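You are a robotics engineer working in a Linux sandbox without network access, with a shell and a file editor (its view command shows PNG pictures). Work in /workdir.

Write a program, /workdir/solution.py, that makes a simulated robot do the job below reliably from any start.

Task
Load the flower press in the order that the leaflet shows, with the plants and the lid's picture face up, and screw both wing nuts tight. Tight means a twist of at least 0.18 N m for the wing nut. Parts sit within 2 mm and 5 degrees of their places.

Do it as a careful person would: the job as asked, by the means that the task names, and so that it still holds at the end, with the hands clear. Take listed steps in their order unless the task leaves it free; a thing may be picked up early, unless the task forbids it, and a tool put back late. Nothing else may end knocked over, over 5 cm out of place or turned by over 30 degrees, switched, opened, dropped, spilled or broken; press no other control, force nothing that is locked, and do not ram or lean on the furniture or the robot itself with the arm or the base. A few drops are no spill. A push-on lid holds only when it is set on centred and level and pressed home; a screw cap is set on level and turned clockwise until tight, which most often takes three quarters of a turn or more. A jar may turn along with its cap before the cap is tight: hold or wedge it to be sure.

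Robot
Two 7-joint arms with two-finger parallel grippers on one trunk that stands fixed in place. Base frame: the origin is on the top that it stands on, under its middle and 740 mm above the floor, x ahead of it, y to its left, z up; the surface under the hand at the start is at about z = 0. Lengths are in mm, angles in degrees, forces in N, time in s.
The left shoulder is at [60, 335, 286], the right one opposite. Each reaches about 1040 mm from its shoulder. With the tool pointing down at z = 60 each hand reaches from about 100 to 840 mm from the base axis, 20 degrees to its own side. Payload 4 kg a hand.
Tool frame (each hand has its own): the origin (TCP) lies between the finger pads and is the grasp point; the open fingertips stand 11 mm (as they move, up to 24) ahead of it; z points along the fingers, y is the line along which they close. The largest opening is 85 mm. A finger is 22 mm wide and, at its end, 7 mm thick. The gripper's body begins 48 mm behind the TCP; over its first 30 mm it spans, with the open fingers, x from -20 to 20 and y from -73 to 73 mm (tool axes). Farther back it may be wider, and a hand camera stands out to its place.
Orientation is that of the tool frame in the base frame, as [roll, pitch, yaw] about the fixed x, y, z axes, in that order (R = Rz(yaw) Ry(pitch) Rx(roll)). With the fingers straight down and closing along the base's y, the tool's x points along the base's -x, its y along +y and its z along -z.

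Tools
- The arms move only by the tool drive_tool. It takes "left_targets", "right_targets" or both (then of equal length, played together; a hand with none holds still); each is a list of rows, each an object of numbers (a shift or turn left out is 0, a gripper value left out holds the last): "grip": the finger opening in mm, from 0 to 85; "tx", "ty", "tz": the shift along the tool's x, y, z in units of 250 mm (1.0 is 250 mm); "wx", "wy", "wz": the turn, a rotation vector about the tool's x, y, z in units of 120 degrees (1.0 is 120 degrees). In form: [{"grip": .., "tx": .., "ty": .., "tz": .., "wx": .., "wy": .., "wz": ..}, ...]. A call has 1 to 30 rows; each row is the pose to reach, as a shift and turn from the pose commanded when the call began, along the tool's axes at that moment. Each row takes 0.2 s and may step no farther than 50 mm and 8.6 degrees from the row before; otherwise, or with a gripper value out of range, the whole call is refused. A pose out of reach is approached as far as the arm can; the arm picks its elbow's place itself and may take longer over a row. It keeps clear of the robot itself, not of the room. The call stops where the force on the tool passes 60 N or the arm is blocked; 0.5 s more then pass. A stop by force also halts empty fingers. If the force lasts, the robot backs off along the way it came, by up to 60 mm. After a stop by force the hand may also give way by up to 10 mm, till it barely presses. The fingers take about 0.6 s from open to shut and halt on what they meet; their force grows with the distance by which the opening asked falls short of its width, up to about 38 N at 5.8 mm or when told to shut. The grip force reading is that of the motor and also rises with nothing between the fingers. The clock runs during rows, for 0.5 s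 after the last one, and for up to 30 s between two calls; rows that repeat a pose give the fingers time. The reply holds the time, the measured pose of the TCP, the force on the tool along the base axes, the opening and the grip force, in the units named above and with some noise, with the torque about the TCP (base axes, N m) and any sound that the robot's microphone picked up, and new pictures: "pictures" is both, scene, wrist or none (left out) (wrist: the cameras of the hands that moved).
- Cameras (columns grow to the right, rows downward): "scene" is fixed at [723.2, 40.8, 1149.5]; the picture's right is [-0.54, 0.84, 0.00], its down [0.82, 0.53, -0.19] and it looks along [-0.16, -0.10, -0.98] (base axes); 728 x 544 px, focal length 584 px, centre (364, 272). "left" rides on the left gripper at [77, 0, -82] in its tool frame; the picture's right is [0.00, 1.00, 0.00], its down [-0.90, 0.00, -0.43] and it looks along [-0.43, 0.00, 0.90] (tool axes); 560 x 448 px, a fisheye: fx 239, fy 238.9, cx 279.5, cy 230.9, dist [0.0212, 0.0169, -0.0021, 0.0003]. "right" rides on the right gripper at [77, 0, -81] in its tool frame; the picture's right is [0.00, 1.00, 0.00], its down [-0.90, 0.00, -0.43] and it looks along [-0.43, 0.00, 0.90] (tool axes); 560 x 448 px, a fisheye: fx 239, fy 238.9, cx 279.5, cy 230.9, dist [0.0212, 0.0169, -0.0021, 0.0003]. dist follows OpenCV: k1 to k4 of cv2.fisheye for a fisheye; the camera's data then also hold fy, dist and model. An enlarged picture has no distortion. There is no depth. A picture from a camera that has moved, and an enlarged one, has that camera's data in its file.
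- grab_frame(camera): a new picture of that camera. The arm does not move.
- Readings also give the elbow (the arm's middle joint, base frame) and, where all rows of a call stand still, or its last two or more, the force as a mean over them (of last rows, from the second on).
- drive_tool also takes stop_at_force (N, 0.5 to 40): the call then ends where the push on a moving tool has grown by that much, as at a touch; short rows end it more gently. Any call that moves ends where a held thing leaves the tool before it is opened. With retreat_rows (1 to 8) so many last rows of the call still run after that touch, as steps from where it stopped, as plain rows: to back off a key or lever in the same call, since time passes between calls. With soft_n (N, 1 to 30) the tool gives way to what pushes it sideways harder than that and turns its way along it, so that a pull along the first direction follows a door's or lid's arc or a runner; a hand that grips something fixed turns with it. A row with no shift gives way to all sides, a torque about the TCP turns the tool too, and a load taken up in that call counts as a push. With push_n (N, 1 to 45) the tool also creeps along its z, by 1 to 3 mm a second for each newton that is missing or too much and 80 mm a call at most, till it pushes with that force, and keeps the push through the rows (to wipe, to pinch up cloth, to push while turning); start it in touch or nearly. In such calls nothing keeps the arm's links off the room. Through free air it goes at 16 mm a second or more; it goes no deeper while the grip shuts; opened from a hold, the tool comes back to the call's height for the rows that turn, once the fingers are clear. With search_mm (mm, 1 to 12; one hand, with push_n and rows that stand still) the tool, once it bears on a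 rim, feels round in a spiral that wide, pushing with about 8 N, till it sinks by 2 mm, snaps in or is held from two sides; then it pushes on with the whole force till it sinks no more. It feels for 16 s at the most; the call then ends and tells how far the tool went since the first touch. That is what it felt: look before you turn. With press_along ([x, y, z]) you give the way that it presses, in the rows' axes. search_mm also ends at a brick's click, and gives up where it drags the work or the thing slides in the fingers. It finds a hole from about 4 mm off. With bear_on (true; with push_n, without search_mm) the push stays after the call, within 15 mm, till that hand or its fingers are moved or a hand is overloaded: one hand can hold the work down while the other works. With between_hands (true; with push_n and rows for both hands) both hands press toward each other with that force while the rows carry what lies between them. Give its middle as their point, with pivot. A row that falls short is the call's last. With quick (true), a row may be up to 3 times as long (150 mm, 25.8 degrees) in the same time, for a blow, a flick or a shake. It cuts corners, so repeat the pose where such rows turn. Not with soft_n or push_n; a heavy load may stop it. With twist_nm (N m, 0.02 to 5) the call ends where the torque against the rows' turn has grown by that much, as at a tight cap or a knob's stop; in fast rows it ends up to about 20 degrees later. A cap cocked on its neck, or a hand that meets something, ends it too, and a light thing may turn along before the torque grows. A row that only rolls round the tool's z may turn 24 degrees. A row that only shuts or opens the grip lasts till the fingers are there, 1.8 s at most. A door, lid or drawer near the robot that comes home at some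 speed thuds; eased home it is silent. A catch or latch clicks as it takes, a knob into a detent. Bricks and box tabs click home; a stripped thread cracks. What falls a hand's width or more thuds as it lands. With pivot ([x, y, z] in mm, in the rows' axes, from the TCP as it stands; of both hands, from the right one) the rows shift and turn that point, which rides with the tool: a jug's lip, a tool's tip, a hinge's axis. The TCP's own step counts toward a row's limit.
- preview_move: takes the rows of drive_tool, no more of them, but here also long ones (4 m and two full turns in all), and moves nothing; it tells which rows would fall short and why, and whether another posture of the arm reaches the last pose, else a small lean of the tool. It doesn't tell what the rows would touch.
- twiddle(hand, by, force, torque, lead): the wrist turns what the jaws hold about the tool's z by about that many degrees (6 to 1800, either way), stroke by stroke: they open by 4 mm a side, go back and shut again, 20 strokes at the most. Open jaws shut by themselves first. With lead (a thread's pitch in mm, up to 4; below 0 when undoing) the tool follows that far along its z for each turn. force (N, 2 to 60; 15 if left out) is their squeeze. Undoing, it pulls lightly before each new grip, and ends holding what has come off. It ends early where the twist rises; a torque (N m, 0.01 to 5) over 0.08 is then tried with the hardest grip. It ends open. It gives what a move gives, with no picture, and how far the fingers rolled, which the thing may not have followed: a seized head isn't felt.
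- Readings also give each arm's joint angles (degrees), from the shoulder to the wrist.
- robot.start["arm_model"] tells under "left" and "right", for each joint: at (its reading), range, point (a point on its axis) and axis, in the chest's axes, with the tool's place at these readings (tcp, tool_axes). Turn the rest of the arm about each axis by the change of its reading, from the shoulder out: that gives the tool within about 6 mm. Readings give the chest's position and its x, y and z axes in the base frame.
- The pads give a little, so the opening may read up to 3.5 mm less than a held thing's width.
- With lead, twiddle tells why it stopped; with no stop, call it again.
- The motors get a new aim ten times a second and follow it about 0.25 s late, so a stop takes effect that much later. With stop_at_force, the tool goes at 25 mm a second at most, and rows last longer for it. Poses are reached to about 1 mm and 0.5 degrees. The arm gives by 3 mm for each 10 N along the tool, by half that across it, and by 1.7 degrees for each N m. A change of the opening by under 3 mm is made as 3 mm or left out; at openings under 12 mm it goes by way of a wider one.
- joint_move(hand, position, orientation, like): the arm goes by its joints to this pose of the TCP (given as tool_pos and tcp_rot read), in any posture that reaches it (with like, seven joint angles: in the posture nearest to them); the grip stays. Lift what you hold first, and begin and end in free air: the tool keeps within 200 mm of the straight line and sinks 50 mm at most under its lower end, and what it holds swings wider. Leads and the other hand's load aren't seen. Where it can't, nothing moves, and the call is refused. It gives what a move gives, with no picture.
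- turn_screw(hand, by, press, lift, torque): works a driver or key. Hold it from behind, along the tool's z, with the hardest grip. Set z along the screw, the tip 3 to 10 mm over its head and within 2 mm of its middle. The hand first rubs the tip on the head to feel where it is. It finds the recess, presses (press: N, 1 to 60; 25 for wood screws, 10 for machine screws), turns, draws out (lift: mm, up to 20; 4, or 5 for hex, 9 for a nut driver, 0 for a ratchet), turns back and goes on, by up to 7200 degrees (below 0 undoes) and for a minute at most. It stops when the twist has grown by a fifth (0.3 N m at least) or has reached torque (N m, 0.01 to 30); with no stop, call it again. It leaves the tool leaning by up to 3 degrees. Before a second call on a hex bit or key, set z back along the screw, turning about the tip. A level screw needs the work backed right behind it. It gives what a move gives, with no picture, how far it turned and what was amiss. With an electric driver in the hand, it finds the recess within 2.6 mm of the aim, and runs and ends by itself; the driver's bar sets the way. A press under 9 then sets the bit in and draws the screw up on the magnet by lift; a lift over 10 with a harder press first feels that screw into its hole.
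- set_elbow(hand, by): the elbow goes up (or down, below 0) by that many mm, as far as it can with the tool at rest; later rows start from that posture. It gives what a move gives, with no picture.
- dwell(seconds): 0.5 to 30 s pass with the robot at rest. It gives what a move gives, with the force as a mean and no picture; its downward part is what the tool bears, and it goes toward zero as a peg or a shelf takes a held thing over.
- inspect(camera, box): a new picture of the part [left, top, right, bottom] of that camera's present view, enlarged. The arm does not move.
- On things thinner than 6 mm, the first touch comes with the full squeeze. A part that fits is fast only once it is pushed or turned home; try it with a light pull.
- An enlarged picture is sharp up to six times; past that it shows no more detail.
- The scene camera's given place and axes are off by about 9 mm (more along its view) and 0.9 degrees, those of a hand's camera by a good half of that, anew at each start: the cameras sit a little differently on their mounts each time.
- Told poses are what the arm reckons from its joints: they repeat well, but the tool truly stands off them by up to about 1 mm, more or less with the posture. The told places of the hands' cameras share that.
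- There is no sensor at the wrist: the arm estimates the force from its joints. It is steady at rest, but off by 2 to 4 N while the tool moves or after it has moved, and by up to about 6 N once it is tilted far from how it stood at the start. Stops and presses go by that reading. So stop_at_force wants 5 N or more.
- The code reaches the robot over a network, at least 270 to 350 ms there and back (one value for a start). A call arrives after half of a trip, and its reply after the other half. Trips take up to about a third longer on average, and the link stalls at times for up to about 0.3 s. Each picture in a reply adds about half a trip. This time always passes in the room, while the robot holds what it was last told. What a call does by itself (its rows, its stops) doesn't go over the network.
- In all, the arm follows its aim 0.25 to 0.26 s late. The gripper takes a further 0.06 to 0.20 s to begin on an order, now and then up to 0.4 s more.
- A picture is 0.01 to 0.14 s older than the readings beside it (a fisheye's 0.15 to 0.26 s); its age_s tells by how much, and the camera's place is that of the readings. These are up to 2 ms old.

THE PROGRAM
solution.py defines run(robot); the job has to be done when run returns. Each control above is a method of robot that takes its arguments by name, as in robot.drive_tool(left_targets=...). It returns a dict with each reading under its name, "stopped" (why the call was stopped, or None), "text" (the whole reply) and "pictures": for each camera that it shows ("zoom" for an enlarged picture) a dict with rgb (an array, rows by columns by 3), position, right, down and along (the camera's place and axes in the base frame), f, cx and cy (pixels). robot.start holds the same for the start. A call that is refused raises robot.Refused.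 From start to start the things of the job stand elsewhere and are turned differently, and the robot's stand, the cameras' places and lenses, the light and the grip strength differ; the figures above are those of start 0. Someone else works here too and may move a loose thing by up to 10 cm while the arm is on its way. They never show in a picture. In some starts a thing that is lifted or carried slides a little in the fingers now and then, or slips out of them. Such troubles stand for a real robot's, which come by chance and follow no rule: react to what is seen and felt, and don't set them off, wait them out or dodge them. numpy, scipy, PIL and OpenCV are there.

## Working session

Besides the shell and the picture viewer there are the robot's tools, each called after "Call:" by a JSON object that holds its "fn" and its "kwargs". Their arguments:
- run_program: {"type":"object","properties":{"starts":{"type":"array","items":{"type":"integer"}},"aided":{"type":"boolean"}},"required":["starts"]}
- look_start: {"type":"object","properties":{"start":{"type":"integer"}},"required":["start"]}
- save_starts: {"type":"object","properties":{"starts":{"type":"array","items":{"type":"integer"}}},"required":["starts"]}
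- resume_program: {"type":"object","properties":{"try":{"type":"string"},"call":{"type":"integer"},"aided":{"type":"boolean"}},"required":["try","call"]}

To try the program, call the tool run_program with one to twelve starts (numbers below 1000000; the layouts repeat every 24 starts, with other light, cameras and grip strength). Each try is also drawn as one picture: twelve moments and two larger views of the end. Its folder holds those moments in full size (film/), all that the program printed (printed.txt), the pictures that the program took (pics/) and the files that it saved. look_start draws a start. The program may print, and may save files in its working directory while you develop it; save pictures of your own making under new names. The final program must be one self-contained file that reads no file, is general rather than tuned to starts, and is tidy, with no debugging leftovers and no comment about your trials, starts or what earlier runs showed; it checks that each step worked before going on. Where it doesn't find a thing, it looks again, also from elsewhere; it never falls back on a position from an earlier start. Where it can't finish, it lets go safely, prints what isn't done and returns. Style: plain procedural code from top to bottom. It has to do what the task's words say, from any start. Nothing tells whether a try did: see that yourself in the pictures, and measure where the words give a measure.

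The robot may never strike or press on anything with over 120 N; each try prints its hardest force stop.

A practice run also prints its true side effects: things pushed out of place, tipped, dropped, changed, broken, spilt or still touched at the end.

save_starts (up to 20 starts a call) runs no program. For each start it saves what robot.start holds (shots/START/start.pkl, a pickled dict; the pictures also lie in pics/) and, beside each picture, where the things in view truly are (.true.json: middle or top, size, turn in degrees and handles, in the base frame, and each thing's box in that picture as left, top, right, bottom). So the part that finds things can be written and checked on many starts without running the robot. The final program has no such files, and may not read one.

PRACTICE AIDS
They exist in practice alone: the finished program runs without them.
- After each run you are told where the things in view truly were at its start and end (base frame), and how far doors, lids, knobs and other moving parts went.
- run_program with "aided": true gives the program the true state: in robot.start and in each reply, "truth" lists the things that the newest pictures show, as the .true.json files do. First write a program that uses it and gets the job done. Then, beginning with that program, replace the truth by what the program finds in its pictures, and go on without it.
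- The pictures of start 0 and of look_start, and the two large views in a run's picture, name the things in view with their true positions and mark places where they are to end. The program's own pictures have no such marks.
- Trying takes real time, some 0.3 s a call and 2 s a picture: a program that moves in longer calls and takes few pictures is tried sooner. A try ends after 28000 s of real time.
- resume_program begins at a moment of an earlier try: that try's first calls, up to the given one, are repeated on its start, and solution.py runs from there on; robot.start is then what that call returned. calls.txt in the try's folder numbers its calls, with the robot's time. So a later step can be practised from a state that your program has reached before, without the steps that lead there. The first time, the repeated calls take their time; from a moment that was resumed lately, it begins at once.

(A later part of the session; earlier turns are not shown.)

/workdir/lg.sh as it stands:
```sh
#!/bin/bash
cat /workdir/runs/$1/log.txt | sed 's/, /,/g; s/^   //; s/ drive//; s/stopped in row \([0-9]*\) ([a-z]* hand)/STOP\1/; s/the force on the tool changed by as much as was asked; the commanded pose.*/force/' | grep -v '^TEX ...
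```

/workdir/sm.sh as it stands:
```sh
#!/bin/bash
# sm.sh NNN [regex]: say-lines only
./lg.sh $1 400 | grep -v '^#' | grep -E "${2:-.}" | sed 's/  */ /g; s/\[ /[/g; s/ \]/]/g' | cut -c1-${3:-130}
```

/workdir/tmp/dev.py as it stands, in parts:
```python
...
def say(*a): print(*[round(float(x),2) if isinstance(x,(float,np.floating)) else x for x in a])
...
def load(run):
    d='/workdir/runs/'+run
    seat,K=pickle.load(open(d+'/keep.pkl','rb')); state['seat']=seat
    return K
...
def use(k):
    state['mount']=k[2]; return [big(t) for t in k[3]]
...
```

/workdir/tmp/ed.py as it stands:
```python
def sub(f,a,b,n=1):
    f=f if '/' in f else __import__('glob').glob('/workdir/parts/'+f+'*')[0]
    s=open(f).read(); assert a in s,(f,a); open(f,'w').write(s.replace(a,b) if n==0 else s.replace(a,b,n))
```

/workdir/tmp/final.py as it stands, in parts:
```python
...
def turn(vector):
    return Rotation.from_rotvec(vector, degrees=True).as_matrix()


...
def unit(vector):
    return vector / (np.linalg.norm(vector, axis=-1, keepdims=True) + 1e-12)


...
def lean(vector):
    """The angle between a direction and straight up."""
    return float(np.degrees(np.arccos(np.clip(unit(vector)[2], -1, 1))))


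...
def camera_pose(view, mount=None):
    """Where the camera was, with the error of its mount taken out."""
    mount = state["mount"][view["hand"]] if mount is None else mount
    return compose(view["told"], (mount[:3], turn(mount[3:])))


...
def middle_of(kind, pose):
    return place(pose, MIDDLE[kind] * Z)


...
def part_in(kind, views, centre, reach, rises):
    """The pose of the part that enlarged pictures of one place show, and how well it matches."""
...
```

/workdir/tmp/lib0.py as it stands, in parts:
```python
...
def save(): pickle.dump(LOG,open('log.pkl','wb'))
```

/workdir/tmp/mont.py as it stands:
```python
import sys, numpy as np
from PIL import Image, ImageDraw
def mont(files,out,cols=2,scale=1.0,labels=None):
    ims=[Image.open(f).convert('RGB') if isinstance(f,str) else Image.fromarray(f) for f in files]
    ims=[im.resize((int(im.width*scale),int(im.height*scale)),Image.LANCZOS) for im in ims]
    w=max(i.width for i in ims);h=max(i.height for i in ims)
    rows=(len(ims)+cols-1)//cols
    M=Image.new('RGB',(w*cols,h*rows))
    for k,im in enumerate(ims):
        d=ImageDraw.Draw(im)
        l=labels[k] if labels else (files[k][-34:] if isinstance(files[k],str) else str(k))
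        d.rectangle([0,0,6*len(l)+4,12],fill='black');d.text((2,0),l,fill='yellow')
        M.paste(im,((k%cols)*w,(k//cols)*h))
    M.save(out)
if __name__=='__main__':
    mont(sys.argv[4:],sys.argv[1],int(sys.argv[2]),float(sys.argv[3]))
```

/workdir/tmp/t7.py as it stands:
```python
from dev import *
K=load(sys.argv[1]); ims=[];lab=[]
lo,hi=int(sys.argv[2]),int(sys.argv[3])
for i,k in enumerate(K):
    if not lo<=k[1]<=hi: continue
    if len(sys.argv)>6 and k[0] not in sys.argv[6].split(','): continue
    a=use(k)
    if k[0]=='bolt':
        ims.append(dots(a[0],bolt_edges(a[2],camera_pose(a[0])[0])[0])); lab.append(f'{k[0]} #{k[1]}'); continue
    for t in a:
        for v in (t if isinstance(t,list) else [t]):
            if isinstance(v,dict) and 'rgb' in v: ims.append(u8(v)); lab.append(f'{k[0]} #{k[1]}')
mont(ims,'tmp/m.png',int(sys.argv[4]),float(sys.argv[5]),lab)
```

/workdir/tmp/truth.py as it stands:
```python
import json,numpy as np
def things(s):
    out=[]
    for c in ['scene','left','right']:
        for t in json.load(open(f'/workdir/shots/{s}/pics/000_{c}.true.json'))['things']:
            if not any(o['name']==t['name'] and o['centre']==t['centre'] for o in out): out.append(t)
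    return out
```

```bash
cd /workdir; ./sm.sh 034_start118 "close|FAILED|seated|entered|drag|face|shift|MISSED|END|plate" 110 | head -50
```

```text
[54 91s] plate fern [464.67 261.98 21.45] 90.14 1.14
[55 91s] plate lid [406.24 272.21 28.29] 90.6 17.0
[56 91s] plate blotter [546.81 262.46 22.48] 90.15 1.07
[57 91s] plate card [629.36 262.36 23.77] 90.15 2.67
[60 101s] close card [628.34 261.64 22.5] 90.0 0.82 1.0
[77 124s] entered True
[81 131s] seated card card
[126 222s] close daisy [546.42 262.1 21.33] 90.04 0.29 1.0
[141 247s] face blotter
[145 260s] FAILED to thread daisy
[154 274s] plate blotter [546.85 262.03 22.24] 90.02 0.34
[155 274s] plate fern [464.39 261.81 21.05] 90.17 0.11
[156 274s] plate lid [405.77 271.95 27.55] 90.52 15.1
[206 383s] close daisy [546.93 262.11 21.96] 89.95 0.06 1.0
[214 396s] FAILED to thread daisy
[219 401s] plate blotter [511.03 144.75 20.24] 96.14 17.74
[220 401s] plate fern [463.44 261.93 24.13] 89.85 0.84
[221 401s] plate lid [405.36 271.63 31.45] 90.6 15.76
[267 505s] plate blotter [381.77 -262.88 21.85] 90.0 0.47
[271 515s] close daisy [510.82 144.46 19.76] 95.98 15.1 1.0
[276 525s] MISSED 50.4
[320 620s] close daisy [380.8 -263.04 20.99] 90.02 0.21 1.0
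[338 649s] face blotter
[342 662s] FAILED to thread daisy
[366 708s] plate fern [462.2 261.73 22.36] 88.93 1.41
[367 708s] plate lid [406.37 271.89 29.28] 90.31 17.54
[368 708s] plate blotter [513.72 144.42 19.97] 99.86 15.67
[401 782s] close daisy [512.71 143.53 19.11] 99.8 13.96 1.0
[418 810s] face blotter
[422 822s] FAILED to thread daisy
[431 836s] plate blotter [513.69 144.24 19.03] 100.17 15.47
[432 836s] plate fern [458.23 259.76 24.6] 92.96 4.34
[433 836s] plate lid [405.37 271.8 29.82] 90.51 16.59
[483 949s] close daisy [513.02 143.87 18.77] 100.21 13.45 1.0
[491 962s] FAILED to thread daisy
[496 967s] plate blotter [515.44 144.87 18.75] 100.06 15.36
[497 967s] plate fern [449.14 255.46 28.65] 103.51 6.12
[546 1075s] close daisy [514.72 144.89 18.22] 99.93 13.26 1.0
[561 1101s] face blotter
[565 1114s] FAILED to thread daisy
[574 1128s] plate blotter [514.63 145.58 20.13] 99.65 14.96
[575 1128s] plate fern [456.08 256.85 27.01] 99.44 5.51
[625 1238s] close daisy [514.1 145.3 18.36] 99.68 13.62 1.0
[641 1264s] face blotter
[645 1277s] FAILED to thread daisy
[654 1291s] plate blotter [514.17 145.78 19.88] 100.23 16.34
[655 1291s] plate fern [452.95 255.32 26.48] 105.85 9.37
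[676 1334s] plate lid [409.84 273.26 28.16] 90.41 18.22
[705 1399s] close daisy [513.46 145.87 18.82] 100.13 14.15 0.99
[720 1424s] face blotter
```

```bash
cd /workdir; cat parts/50_plates.py; ./sm.sh 034_start118 "." 110 | sed -n 1,400p | awk -F'[][ ]' '$2>=46 && $2<=126' | grep -vE "bolt|spacing" | head -40; python3 tmp/t7.py 034_start118 82 125 4 0.7 survey,kind
```

```text
# ---------------------------------------------------------------- finding the plates

def outline_scores(image, seen, size):
    """For each pixel of a 2 mm grid: how well a bright upright rectangle of that size fits there."""
    length, width = int(round(size[0] / 4)), int(round(size[1] / 4))
    sides = []
    for axis, half, span in ((0, length, 2 * width - 5), (1, width, 2 * length - 7)):
        step = np.roll(image, -1, axis) - np.roll(image, 1, axis)
        known = np.roll(seen, -2, axis) & np.roll(seen, 2, axis)
        window = (span, 1) if axis == 0 else (1, span)
        slack = np.ones((3, 1) if axis == 0 else (1, 3), np.uint8)
        for sign in (1, -1):
            edge = np.where(known, np.clip(-sign * step / 0.2, 0, 1), 0.3).astype(np.float32)
            edge = cv2.dilate(cv2.blur(edge, window), slack)
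            sides.append(np.roll(edge, -sign * half, axis))
    sides = np.array(sides)
    return 0.6 * sides.mean(axis=0) + 0.4 * sides.min(axis=0)


def rectangles(view, centre, reach, z, size):
    """Poses at which rectangles of that size seem to lie near a place, the best first."""
    side = 2 * reach + size[0] + 20
    rgb, seen, points = plane_view(view, (at_height(centre, z), np.eye(3)), (side, side), 0.5)
    mat = cv2.blur(is_mat(rgb).astype(np.float32), (2, 2))
    bright = np.log(np.maximum(rgb[..., 0], rgb[..., 2]) + 20) - 0.4 * mat
    stack = np.dstack([bright, seen, mat]).astype(np.float32)
    middle = (len(stack) - 1) / 2
    found = []
    for yaw in np.arange(0, 180, 2.0):
        warp = cv2.getRotationMatrix2D((middle, middle), -yaw, 1)
        turned = cv2.warpAffine(stack, warp, stack.shape[:2])
        score = outline_scores(turned[..., 0], turned[..., 1] > 0.9, size)
        inner = cv2.blur(turned[..., 1:], (int(size[1] / 2) - 4, int(size[0] / 2) - 4))
        score = cv2.blur(score, (3, 3)) * (inner[..., 0] > 0.8) * (inner[..., 1] < 0.55)
        for row, column in zip(*np.nonzero((score > 0.5) & (score == cv2.dilate(score, np.ones((9, 9)))))):
            offset = turn(yaw * Z) @ [2 * (row - middle), 2 * (column - middle), 0]
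            if np.hypot(*offset[:2]) < reach:
                found.append((score[row, column], at_height(centre, z) + offset, yaw))
    poses = []
    for _, position, yaw in sorted(found, key=lambda item: -item[0]):
        if all(flat_gap(position, other[0]) > 35 for other in poses):
            poses.append((position, turn(yaw * Z)))
    return poses


def kind_in(view, pose):
    """Which plate an enlarged picture of its middle shows, told by its print against its own ground; or None."""
    rgb, seen, points = plane_view(view, pose, (70, 42), 2.0)
    seen &= ~behind_gripper(view, points)
    if seen.mean() < 0.3:
        return None
    colours = rgb[seen] + 5
    red, green, blue = colours.T
    pink = np.mean(green * green < 0.85 * red * blue)
    if pink > 0.25:
        return "daisy" if pink < 0.95 else "plain pink"
    ground = np.median(colours[blue >= np.percentile(blue, 60)], axis=0)
    red, green, blue = (colours / ground).T
    if np.mean((green > 1.12 * red) & (green > 1.12 * blue)) > 0.08:
        return "fern"
    if np.mean((red > 1.05 * green) & (green < 0.8)) > 0.15:
        return "lid" if ground[2] < ground[0] else None
    if np.percentile(green, 10) < 0.6 or np.mean(is_mat(colours)) > 0.5:
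        return None
    return "blotter" if ground[2] > 0.88 * ground[1] else "card"


def has_hole(view, pose):
    """Whether a hole shows where a plate has the one that is nearer to the camera."""
    end = np.sign(local(pose, camera_pose(view)[0])[0])
    rgb, seen, points = plane_view(view, (place(pose, end * BOLT_X * X), pose[1]), (16, 24), 1.0)
    red = cv2.blur(rgb[..., 0], (3, 3))
    hidden = not seen.all() or behind_gripper(view, points).any()
    return hidden or red[3:-3, 7:-7].min() < 0.85 * np.median(red)


def part_of_press(kind, pose):
    """Whether something that looks like a loose plate is the top of the stack."""
    if flat_gap(pose[0], state["press"][0]) > 15:
        return False
    return kind == state["stack"][-1] if state["stack"] else lean(pose[1][:, 2]) < 5 and pose[0][2] < 30


def overlap(a, b):
    x, y, _ = local(a, b[0])
    return abs(x) < 120 and abs(y) < 15 and abs(a[1][:, 0] @ b[1][:, 0]) > 0.95


def by_leaflet(point):
    """Whether a point lies where the leaflet stands, whose pictures look like the parts."""
    return point[0] < 335 and abs(point[1] - state["press"][0][1]) < 210


def plates_in(views, centre, reach, heights, known=()):
    """The poses of the plates that the pictures show near a place, the nearest first."""
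    guesses = [guess for z in heights for view in views for guess in rectangles(view, centre, reach, z, PLATE)]
    found = []
    for guess in [*known, *guesses]:
        if all(flat_gap(guess[0], pose[0]) > 6 for support, pose in found if support > 0.9):
            pose, support = fit_plate(views, guess, "card", (8, 5, 3, 1.5))
            holed = flat_gap(pose[0], state["press"][0]) < 100 or any(has_hole(view, pose) for view in views)
            lying = lean(pose[1][:, 2]) < 32 and -8 < pose[0][2] < 75
            if support > 0.7 and holed and lying and not by_leaflet(pose[0]):
                found.append((support, pose))
    poses = []
    for _, pose in sorted(found, key=lambda item: -item[0]):
        if not any(overlap(other, pose) for other in poses):
            poses.append(pose)
    return sorted(poses, key=lambda pose: flat_gap(pose[0], centre))


def remember(kind, pose):
    state["plates"] = [plate for plate in state["plates"] if flat_gap(plate["pose"][0], pose[0]) > 25]
    if kind is not None and not part_of_press(kind, pose):
        state["plates"].append({"kind": kind, "pose": pose})


def survey_plates(hand, x, y, heights=(20, 5)):
    """Look down from two places at a height and list the loose plates that both pictures agree on."""
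    park(OTHER[hand])
    views = []
    for aside in (35, -35):
        travel(hand, (np.array([max(x, 370), y + aside, 215.0]), facing(hand, 175)), 130, grip=85)
        views.append(look(hand))
    keep("survey", views)
    for pose in plates_in(views, np.array([x, y, 0.0]), 260, heights):
        if all(flat_gap(plate["pose"][0], pose[0]) > 15 for plate in state["plates"]):
            close = zoom(hand, pose[0], 40)
            kind = kind_in(close, pose)
            keep("kind", close, pose, kind)
            say("plate", kind, pose[0], heading(pose[1][:, 0]), lean(pose[1][:, 2]))
            remember(kind, pose)
[54 91s] plate fern [464.67 261.98 21.45] 90.14 1.14
[55 91s] plate lid [406.24 272.21 28.29] 90.6 17.0
[56 91s] plate blotter [546.81 262.46 22.48] 90.15 1.07
[57 91s] plate card [629.36 262.36 23.77] 90.15 2.67
[60 101s] close card [628.34 261.64 22.5] 90.0 0.82 1.0
[60 101s] grasp [628.52 269.61 35.87] 90.0 0.82 29.15
[64 107s] between 7.1 [-0.07 -0.4 0.43] 1.0
[73 116s] held card [7.85 0.17 16.28] [-0.31 -1.59 -0.19] 0.97
[77 124s] held card [8.01 -0.1 16.15] [-0.24 -1.47 -0.14] 0.99
[77 124s] entered True
[77 124s] ends [51.67 51.29]
[81 131s] seated card card
[126 222s] close daisy [546.42 262.1 21.33] 90.04 0.29 1.0
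[126 222s] grasp [546.48 270.11 35.67] 89.96 0.29 30.33
```

View /workdir/tmp/m.png

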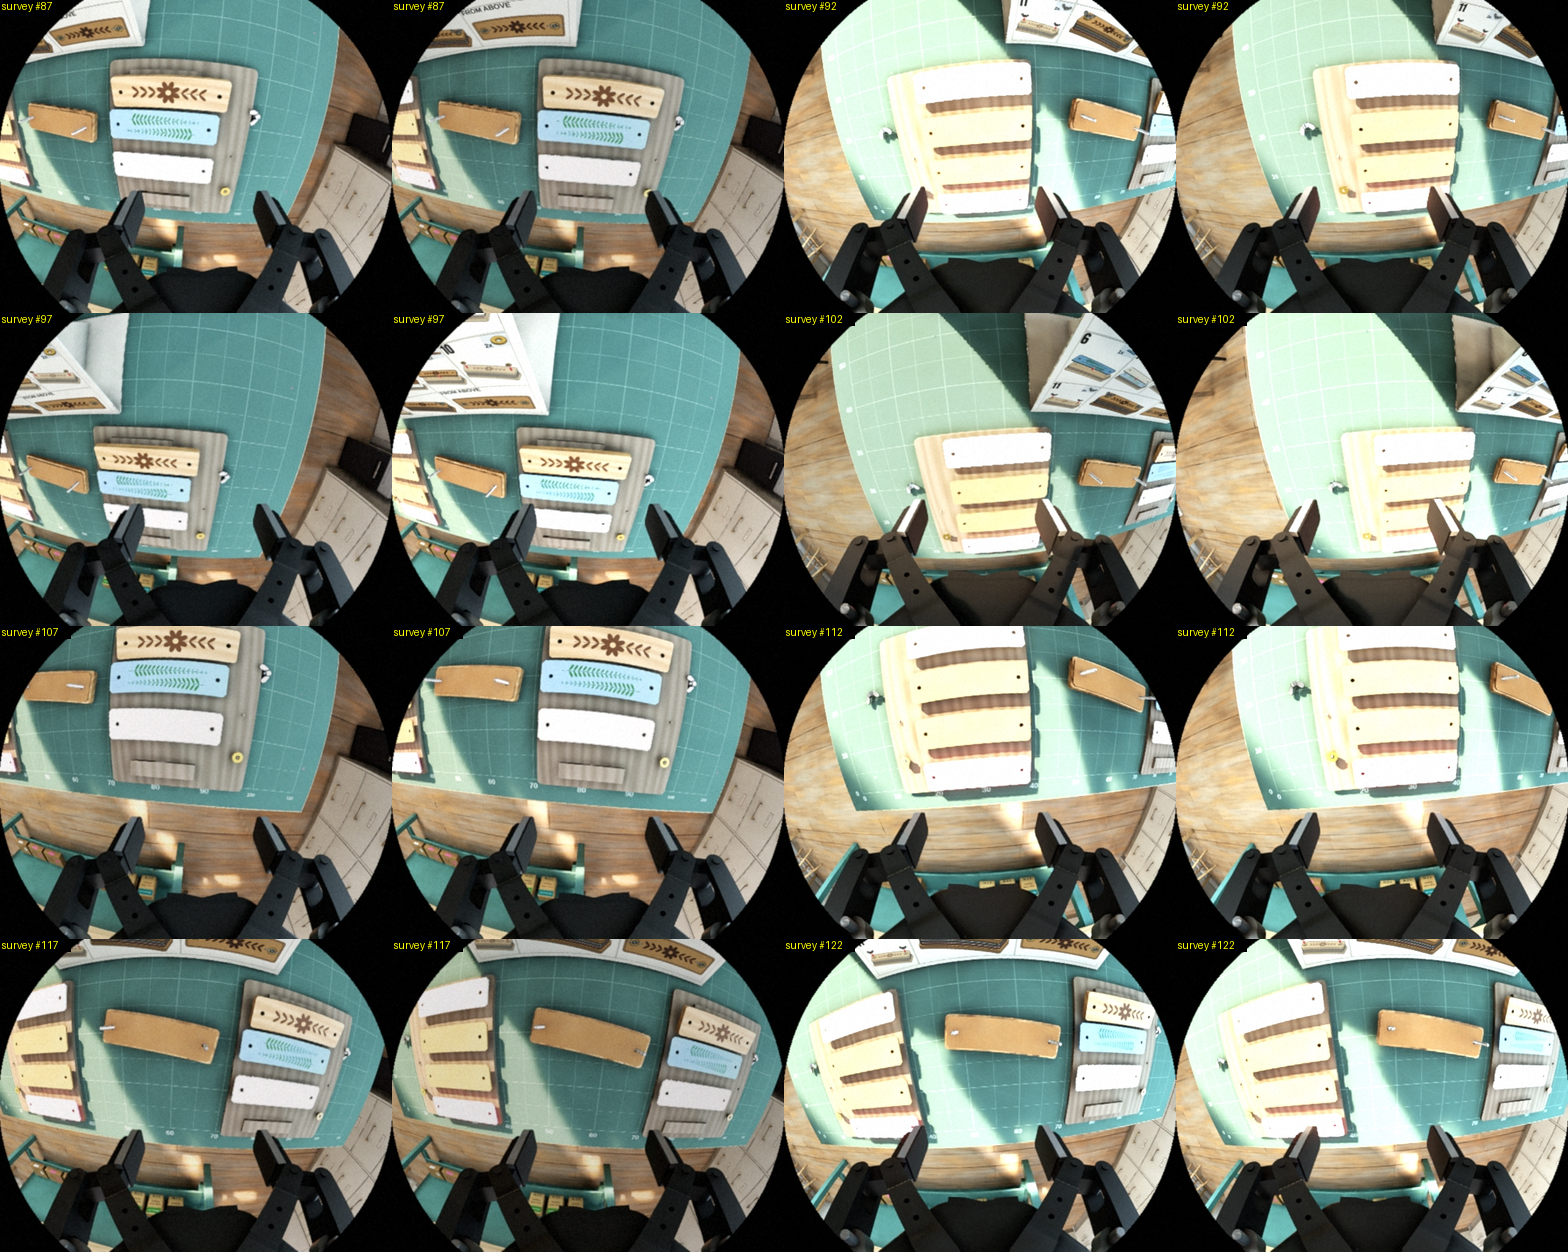

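```bash
cd /workdir; ./lg.sh 034_start120 170 | grep -A22 "DONE nut right" | grep -v "row 1$" | sed 's/ M\[[^]]*\]//' | cut -c1-150; ./sm.sh 034_start110 "DONE|on bolt|stopped|touch|started|END|part nut|inhand nut|stood|wings|pinch|MISSED" 100 | sed -n '/DONE nut left/,$p' | head -60
```

```text
[614 1148s] DONE nut right
#615 l [438.8,450.8,231.3] [180.0,0.2,-109.9] F[-1.2,0.0,-1.3] w72.4/0.0 J[-49,22,-42,100,16,64,111]  
#616 r [499.4,-116.9,125.9] [179.8,0.0,114.3] F[-0.9,0.5,0.8] w72.1/0.0 J[-3,45,-48,92,38,60,57]  
[617 1152s]   press? [481.78 -77.01  54.08] 0.58 0.6
#618 r [599.2,-30.5,191.2] [-180.0,-0.1,113.8] F[0.2,-1.2,1.7] w72.1/0.0 J[12,55,-47,54,37,84,65]  
[619 1155s]   press? [473.79 -54.21  49.6 ] 0.54 0.47
#620 r [503.2,-118.1,125.3] [179.9,-0.1,113.9] F[-1.1,-0.8,1.0] w72.1/0.1 J[-3,45,-48,92,37,60,58]  
[621 1158s]   press? [481.95 -77.05  56.47] 0.62 0.57
#622 r [395.7,-137.3,210.1] [179.9,-0.1,113.9] F[0.0,-0.5,-0.3] w72.1/0.1 J[-12,28,-59,104,27,63,57]  
[623 1161s]   press? [470.51 -53.22  53.5 ] 0.64 0.36
#624 set_e r [395.5,-137.3,209.6] [180.0,-0.1,113.9] F[-0.1,-0.1,0.2] w72.1/0.1 J[8,20,-29,105,11,58,73] {'hand': 'right','by': 300} 
#625 r [499.4,-116.8,124.6] [180.0,-0.1,114.0] F[-1.1,-1.1,0.8] w72.1/0.1 J[11,38,-24,93,18,53,73]  
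[626 1166s]   press? [481.66 -76.38  53.91] 0.58 0.6
#627 r [598.5,-30.5,230.1] [180.0,0.0,114.0] F[-1.1,0.1,0.9] w72.1/0.1 J[20,48,-23,50,17,84,76]  
[628 1168s]   press? [470.46 -54.54  43.64] 0.66 0.34
#629 r [499.7,-118.2,125.2] [179.9,-0.1,113.9] F[-0.5,-1.0,1.4] w72.1/0.0 J[10,38,-24,93,18,53,73]  
[630 1172s]   press? [481.18 -75.51  51.95] 0.56 0.6
#631 r [395.2,-137.1,250.0] [179.9,-0.1,113.9] F[-1.3,-0.3,0.9] w72.1/0.1 J[6,17,-30,100,9,65,75]  
[632 1174s]   press? [470.62 -53.45  54.03] 0.95 0.05
[632 1174s] RETRY left None
#633 r [436.6,-449.2,229.9] [-180.0,0.0,109.5] F[-0.4,1.0,2.2] w72.1/0.1 J[-32,18,-18,102,6,62,121]  
#634 l [442.8,11.3,123.3] [180.0,0.2,-65.6] F[-0.6,0.8,-0.2] w72.4/0.0 J[24,39,-26,90,20,55,10]  
[555 924s] DONE nut left
[569 948s] part nut [607.59 -384.89 5.83] 113.77 -0.4 0.66
[569 948s] pinch (np.float64(31.208042348353615),) 0.0 90.0 [-1.7 -1.02 21.14]
[585 987s] stood [-0.28 0.1 -0.65]
[595 999s] part nut [474.65 43.25 62.44] 152.77 26.94 0.31
[603 1021s] part nut [474. 34.34 61.05] 157.26 21.9 0.39
[619 1066s] part nut [473.63 34.61 61.81] 156.77 22.57 0.39
[627 1088s] part nut [474.01 34. 60.86] 154.85 24.27 0.39
[639 1121s] part nut [617.3 -396.3 -0.29] 109.01 70.69 0.23
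[647 1142s] part nut [606.38 -395.41 17.86] 64.08 63.84 0.21
[665 1191s] part nut [410.36 -511.56 0.97] 31.28 28.86 0.23
[683 1242s] part nut [621.02 -293.17 1.79] 28.02 23.59 0.27
[691 1262s] part nut [618.17 -398.43 0.25] 87.07 85.85 0.23
[727 1357s] part nut [473.92 34.32 60.14] 157.03 22.25 0.38
[735 1378s] part nut [473.97 34.46 60.75] 156.77 22.41 0.38
[743 1400s] part nut [616.55 1.12 -1.77] 90.68 87.51 0.24
[762 1453s] part nut [616.23 0.72 -1.31] 92.78 86.28 0.24
[770 1474s] part nut [621.92 95.68 1.58] 28.47 27.89 0.28
[778 1494s] part nut [523.52 23.97 12.79] 115.04 -53.22 0.2
[811 1585s] part nut [473.81 35.84 59.54] 167.14 12.29 0.41
[811 1585s] pinch (np.float64(13.231817944320788),) 0.0 80.0 [-2.14 0.59 27.19]
[823 1616s] stood [-0.3 0.17 -2.44]
[833 1627s] part nut [475.87 57.51 68.53] 2.52 -2.38 0.47
[855 1686s] inhand nut [-0.18 0.49 26.6] [-0.33 0.42 0.01] [0.24 -0.19 -0.64] 0.52
[860 1693s] touch [0.02 0.36 2.44]
[863 1703s] started [1.43 -1.4 0.33]
[868 1713s] on bolt [2.34 -2.76 0.68] 96.37 0.0 0.41
[887 1750s] part nut [500.76 15.22 61.82] 163.07 13.59 0.39
[895 1770s] part nut [499.92 17.66 70.38] 3.41 3.4 0.45
[906 1806s] on bolt [4.27 -1.65 1.46] 96.29 0.0 0.38
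[925 1845s] part nut [502.41 19.59 60.55] 162.45 16.53 0.41
[925 1845s] pinch (np.float64(13.55548192213062),) 0.0 60.0 [2.83 1.09 30.97]
[939 1880s] stood [-1.87 1.9 -2.59]
[949 1892s] part nut [475.68 59.52 68.85] 0.17 -0.09 0.48
[972 1952s] inhand nut [-0.19 0.87 26.58] [-0.23 0.92 0.01] [-0.22 0.16 0.] 0.53
[980 1963s] touch [0.18 0.17 1.73]
[983 1974s] started [2.98 -2.18 -0.18]
[988 1983s] on bolt [4.82 -3.58 -0.1] 160.81 0.0 0.39
[1007 2019s] part nut [507.65 18.39 59.03] 157.23 18.02 0.35
[1015 2038s] part nut [504.02 17.15 68.9] 2.12 -1.66 0.42
[1026 2074s] on bolt [6.38 -2.3 -0.32] 143.26 0.0 0.43
[1036 2092s] on bolt [6.35 -1.74 -1.01] 125.94 0.0 0.42
[1047 2113s] on bolt [6.82 -2.11 -0.43] 143.67 0.0 0.44
[1057 2132s] on bolt [6.9 -2.29 -0.47] 142.42 0.0 0.45
[1084 2185s] part nut [501.75 18.15 60.28] 159.1 12.87 0.38
[1092 2207s] part nut [504.9 18.12 68.89] 1.64 -1.59 0.41
[1103 2244s] on bolt [6.65 -2.44 -0.32] 143.98 0.0 0.36
[1122 2282s] part nut [504.15 14.93 61.76] 155.04 24.16 0.36
[1130 2304s] part nut [506.16 21.39 59.8] 160.32 18.25 0.39
[1142 2336s] part nut [616.65 -396.59 1.94] 90.2 89.77 0.21
[1170 2412s] part nut [616.97 -396.46 0.22] 116.13 63.85 0.22
[1178 2433s] part nut [621.31 -293.06 2.43] 29.41 26.62 0.28
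[1196 2482s] part nut [619.4 -202.47 0.84] 108.96 70.41 0.28
[1222 2548s] part nut [505.73 20.9 60.22] 161.65 13.84 0.37
[1230 2568s] part nut [507.85 18.83 58.78] 163.69 12.15 0.4
[1238 2588s] part nut [598.06 0.65 19.18] 91.62 88.08 0.2
[1254 2631s] part nut [504.57 19.6 59.21] 169.36 4.1 0.43
[1254 2631s] pinch (np.float64(15.97895319712196),) 0.0 30.0 [0.05 -1.22 27.23]
[1269 2668s] stood [0.34 0.31 -2.09]
[1279 2680s] part nut [479.58 51.89 60.75] 158.53 20.49 0.37
```

```bash
cd /workdir; python3 tmp/t7.py 034_start110 560 870 8 0.36 part,on,inhand; python3 - <<'E'
from PIL import Image
a=Image.open('/workdir/tmp/m.png'); print(a.size)
h=a.width//8
rows=[0,1,a.height//h-2,a.height//h-1]
c=Image.new('RGB',(a.width,h*4))
for i,r in enumerate(rows): c.paste(a.crop((0,r*h,a.width,r*h+h)),(0,i*h))
c.save('/workdir/tmp/m1.png')
E
python3 tmp/t7.py 034_start120 615 623 4 0.7 holdview,search
```

```text
(1608, 2010)
```

View /workdir/tmp/m1.png

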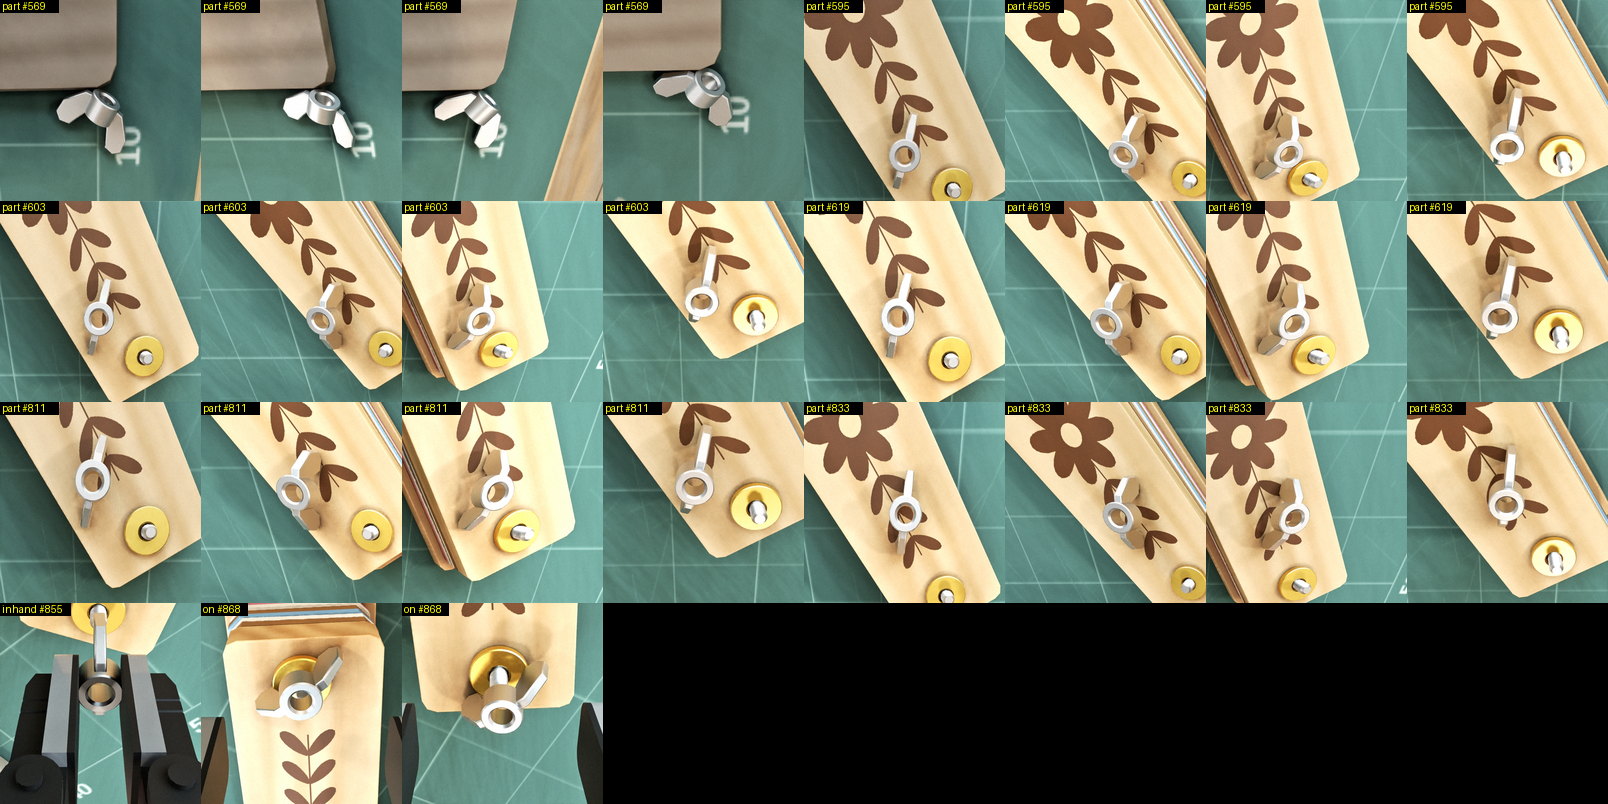

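View /workdir/tmp/m.png

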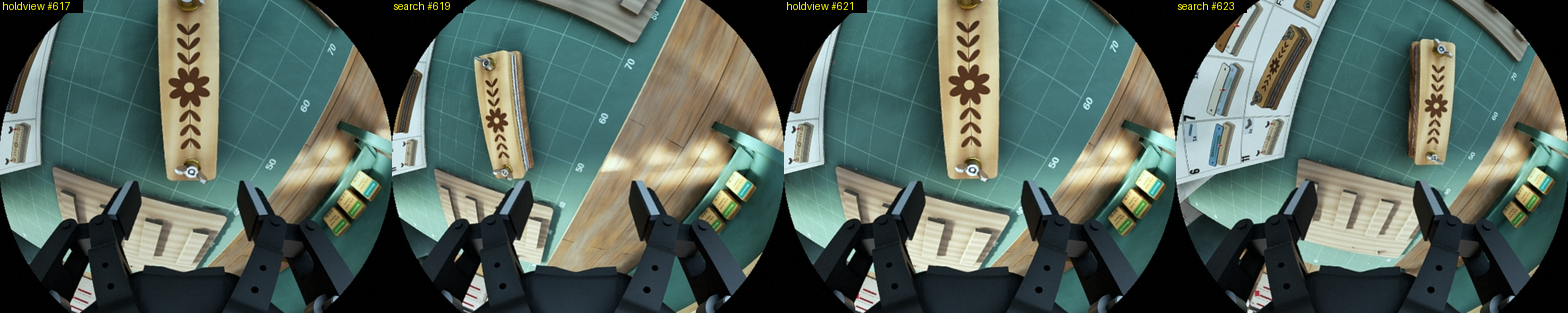

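```bash
cd /workdir; python3 - <<'E'
import sys; sys.path.insert(0,'/workdir/tmp')
from ed import sub
sub('72','''    return [turn(yaw * Z) for yaw in range(0, 180, 6)] + ([] if upright else lying + rolled + steep)''',
'''    standing = [turn(yaw * Z) for yaw in range(0, 180, 6)]
    return standing + ([] if upright else lying + rolled + steep + [axes @ turn(180 * X) for axes in standing])''')
E
cd tmp; cat > t33.py <<'E'
from dev import *
K=load('034_start110')
for k in K:
    if k[0]=='part' and k[1] in (595,603,811,833,887,895,925,949,1015,1092,1254,1279):
        views,pose,kind=use(k)
        # centre = crossing of view axes
        A=0;b=0
        for v in views:
            e,R=camera_pose(v); r=unit(R@np.append((np.array(v['rgb'].shape[1::-1])/2-v['c'])/v['f'],1)); P=np.eye(3)-np.outer(r,r); A=A+P;b=b+P@e
        c=np.linalg.solve(A,b)
        f,m=part_in('nut',views,c,9,np.arange(-10.5,10.6,1.5))
        say(k[1],c,middle_of('nut',f),lean(f[1][:,2]),90-lean(f[1][:,0]),m)
E
python3 t33.py
```

```text
595 [473.76  59.62  71.08] [478.24  51.2   69.94] 94.81 -0.74 0.24
603 [474.37  45.57  79.49] [473.96  37.84  69.82] 25.6 24.98 0.36
811 [476.34  33.06  68.98] [473.5   37.81  59.57] 179.57 -0.41 0.59
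833 [476.    62.97  74.27] [475.88  57.55  68.6 ] 3.08 -3.01 0.47
887 [506.4   20.6   68.59] [500.35  18.25  60.66] 175.18 4.8 0.61
895 [500.87  26.28  81.53] [500.05  17.65  70.91] 21.63 18.73 0.32
925 [502.17  22.91  69.15] [500.6   18.35  61.01] 175.17 4.83 0.62
949 [475.83  67.82  75.06] [475.64  59.52  68.78] 0.36 -0.15 0.48
1015 [504.38  25.54  80.76] [504.21  16.43  69.05] 26.55 22.94 0.33
1092 [505.85  26.89  79.96] [505.28  17.78  69.48] 29.04 26.17 0.33
1254 [499.3   26.8   68.99] [505.1   18.42  59.76] 177.43 -0.7 0.61
1279 [479.63  63.18  72.75] [480.    55.13  59.72] 179.64 -0.27 0.62
```

Call:
{"fn": "save_starts", "kwargs": {"starts": [200,201,202,203,204,205,206,207,208,209,210,211,212,213,214,215,216,217,218,219]}}

```text
shots/200: start.pkl, pics/000_scene.true.json, pics/000_right.true.json, pics/000_left.true.json
shots/201: start.pkl, pics/000_scene.true.json, pics/000_right.true.json, pics/000_left.true.json
shots/202: start.pkl, pics/000_scene.true.json, pics/000_right.true.json, pics/000_left.true.json
shots/203: start.pkl, pics/000_scene.true.json, pics/000_right.true.json, pics/000_left.true.json
shots/204: start.pkl, pics/000_scene.true.json, pics/000_right.true.json, pics/000_left.true.json
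shots/205: start.pkl, pics/000_scene.true.json, pics/000_right.true.json, pics/000_left.true.json
shots/206: start.pkl, pics/000_scene.true.json, pics/000_right.true.json, pics/000_left.true.json
shots/207: start.pkl, pics/000_scene.true.json, pics/000_right.true.json, pics/000_left.true.json
shots/208: start.pkl, pics/000_scene.true.json, pics/000_right.true.json, pics/000_left.true.json
shots/209: start.pkl, pics/000_scene.true.json, pics/000_right.true.json, pics/000_left.true.json
shots/210: start.pkl, pics/000_scene.true.json, pics/000_right.true.json, pics/000_left.true.json
shots/211: start.pkl, pics/000_scene.true.json, pics/000_right.true.json, pics/000_left.true.json
shots/212: start.pkl, pics/000_scene.true.json, pics/000_right.true.json, pics/000_left.true.json
shots/213: start.pkl, pics/000_scene.true.json, pics/000_right.true.json, pics/000_left.true.json
shots/214: start.pkl, pics/000_scene.true.json, pics/000_right.true.json, pics/000_left.true.json
shots/215: start.pkl, pics/000_scene.true.json, pics/000_right.true.json, pics/000_left.true.json
shots/216: start.pkl, pics/000_scene.true.json, pics/000_right.true.json, pics/000_left.true.json
shots/217: start.pkl, pics/000_scene.true.json, pics/000_right.true.json, pics/000_left.true.json
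shots/218: start.pkl, pics/000_scene.true.json, pics/000_right.true.json, pics/000_left.true.json
shots/219: start.pkl, pics/000_scene.true.json, pics/000_right.true.json, pics/000_left.true.json
```

```bash
cd /workdir; ls; ls parts; wc -l parts/*
```

```text
final.sh
lg.sh
mk.sh
parts
pics
runs
shots
sm.sh
solution.py
start0
tmp
10_head.py
20_geom.py
30_motion.py
40_cam.py
45_look.py
50_plates.py
60_calib.py
65_press.py
70_stack.py
72_small.py
74_grasp.py
76_washer.py
78_nut.py
80_screw.py
90_run.py
   48 parts/10_head.py
   61 parts/20_geom.py
  151 parts/30_motion.py
   56 parts/40_cam.py
  163 parts/45_look.py
  133 parts/50_plates.py
   89 parts/60_calib.py
   91 parts/65_press.py
  420 parts/70_stack.py
  229 parts/72_small.py
  112 parts/74_grasp.py
  117 parts/76_washer.py
  111 parts/78_nut.py
  182 parts/80_screw.py
   55 parts/90_run.py
 2018 total
```

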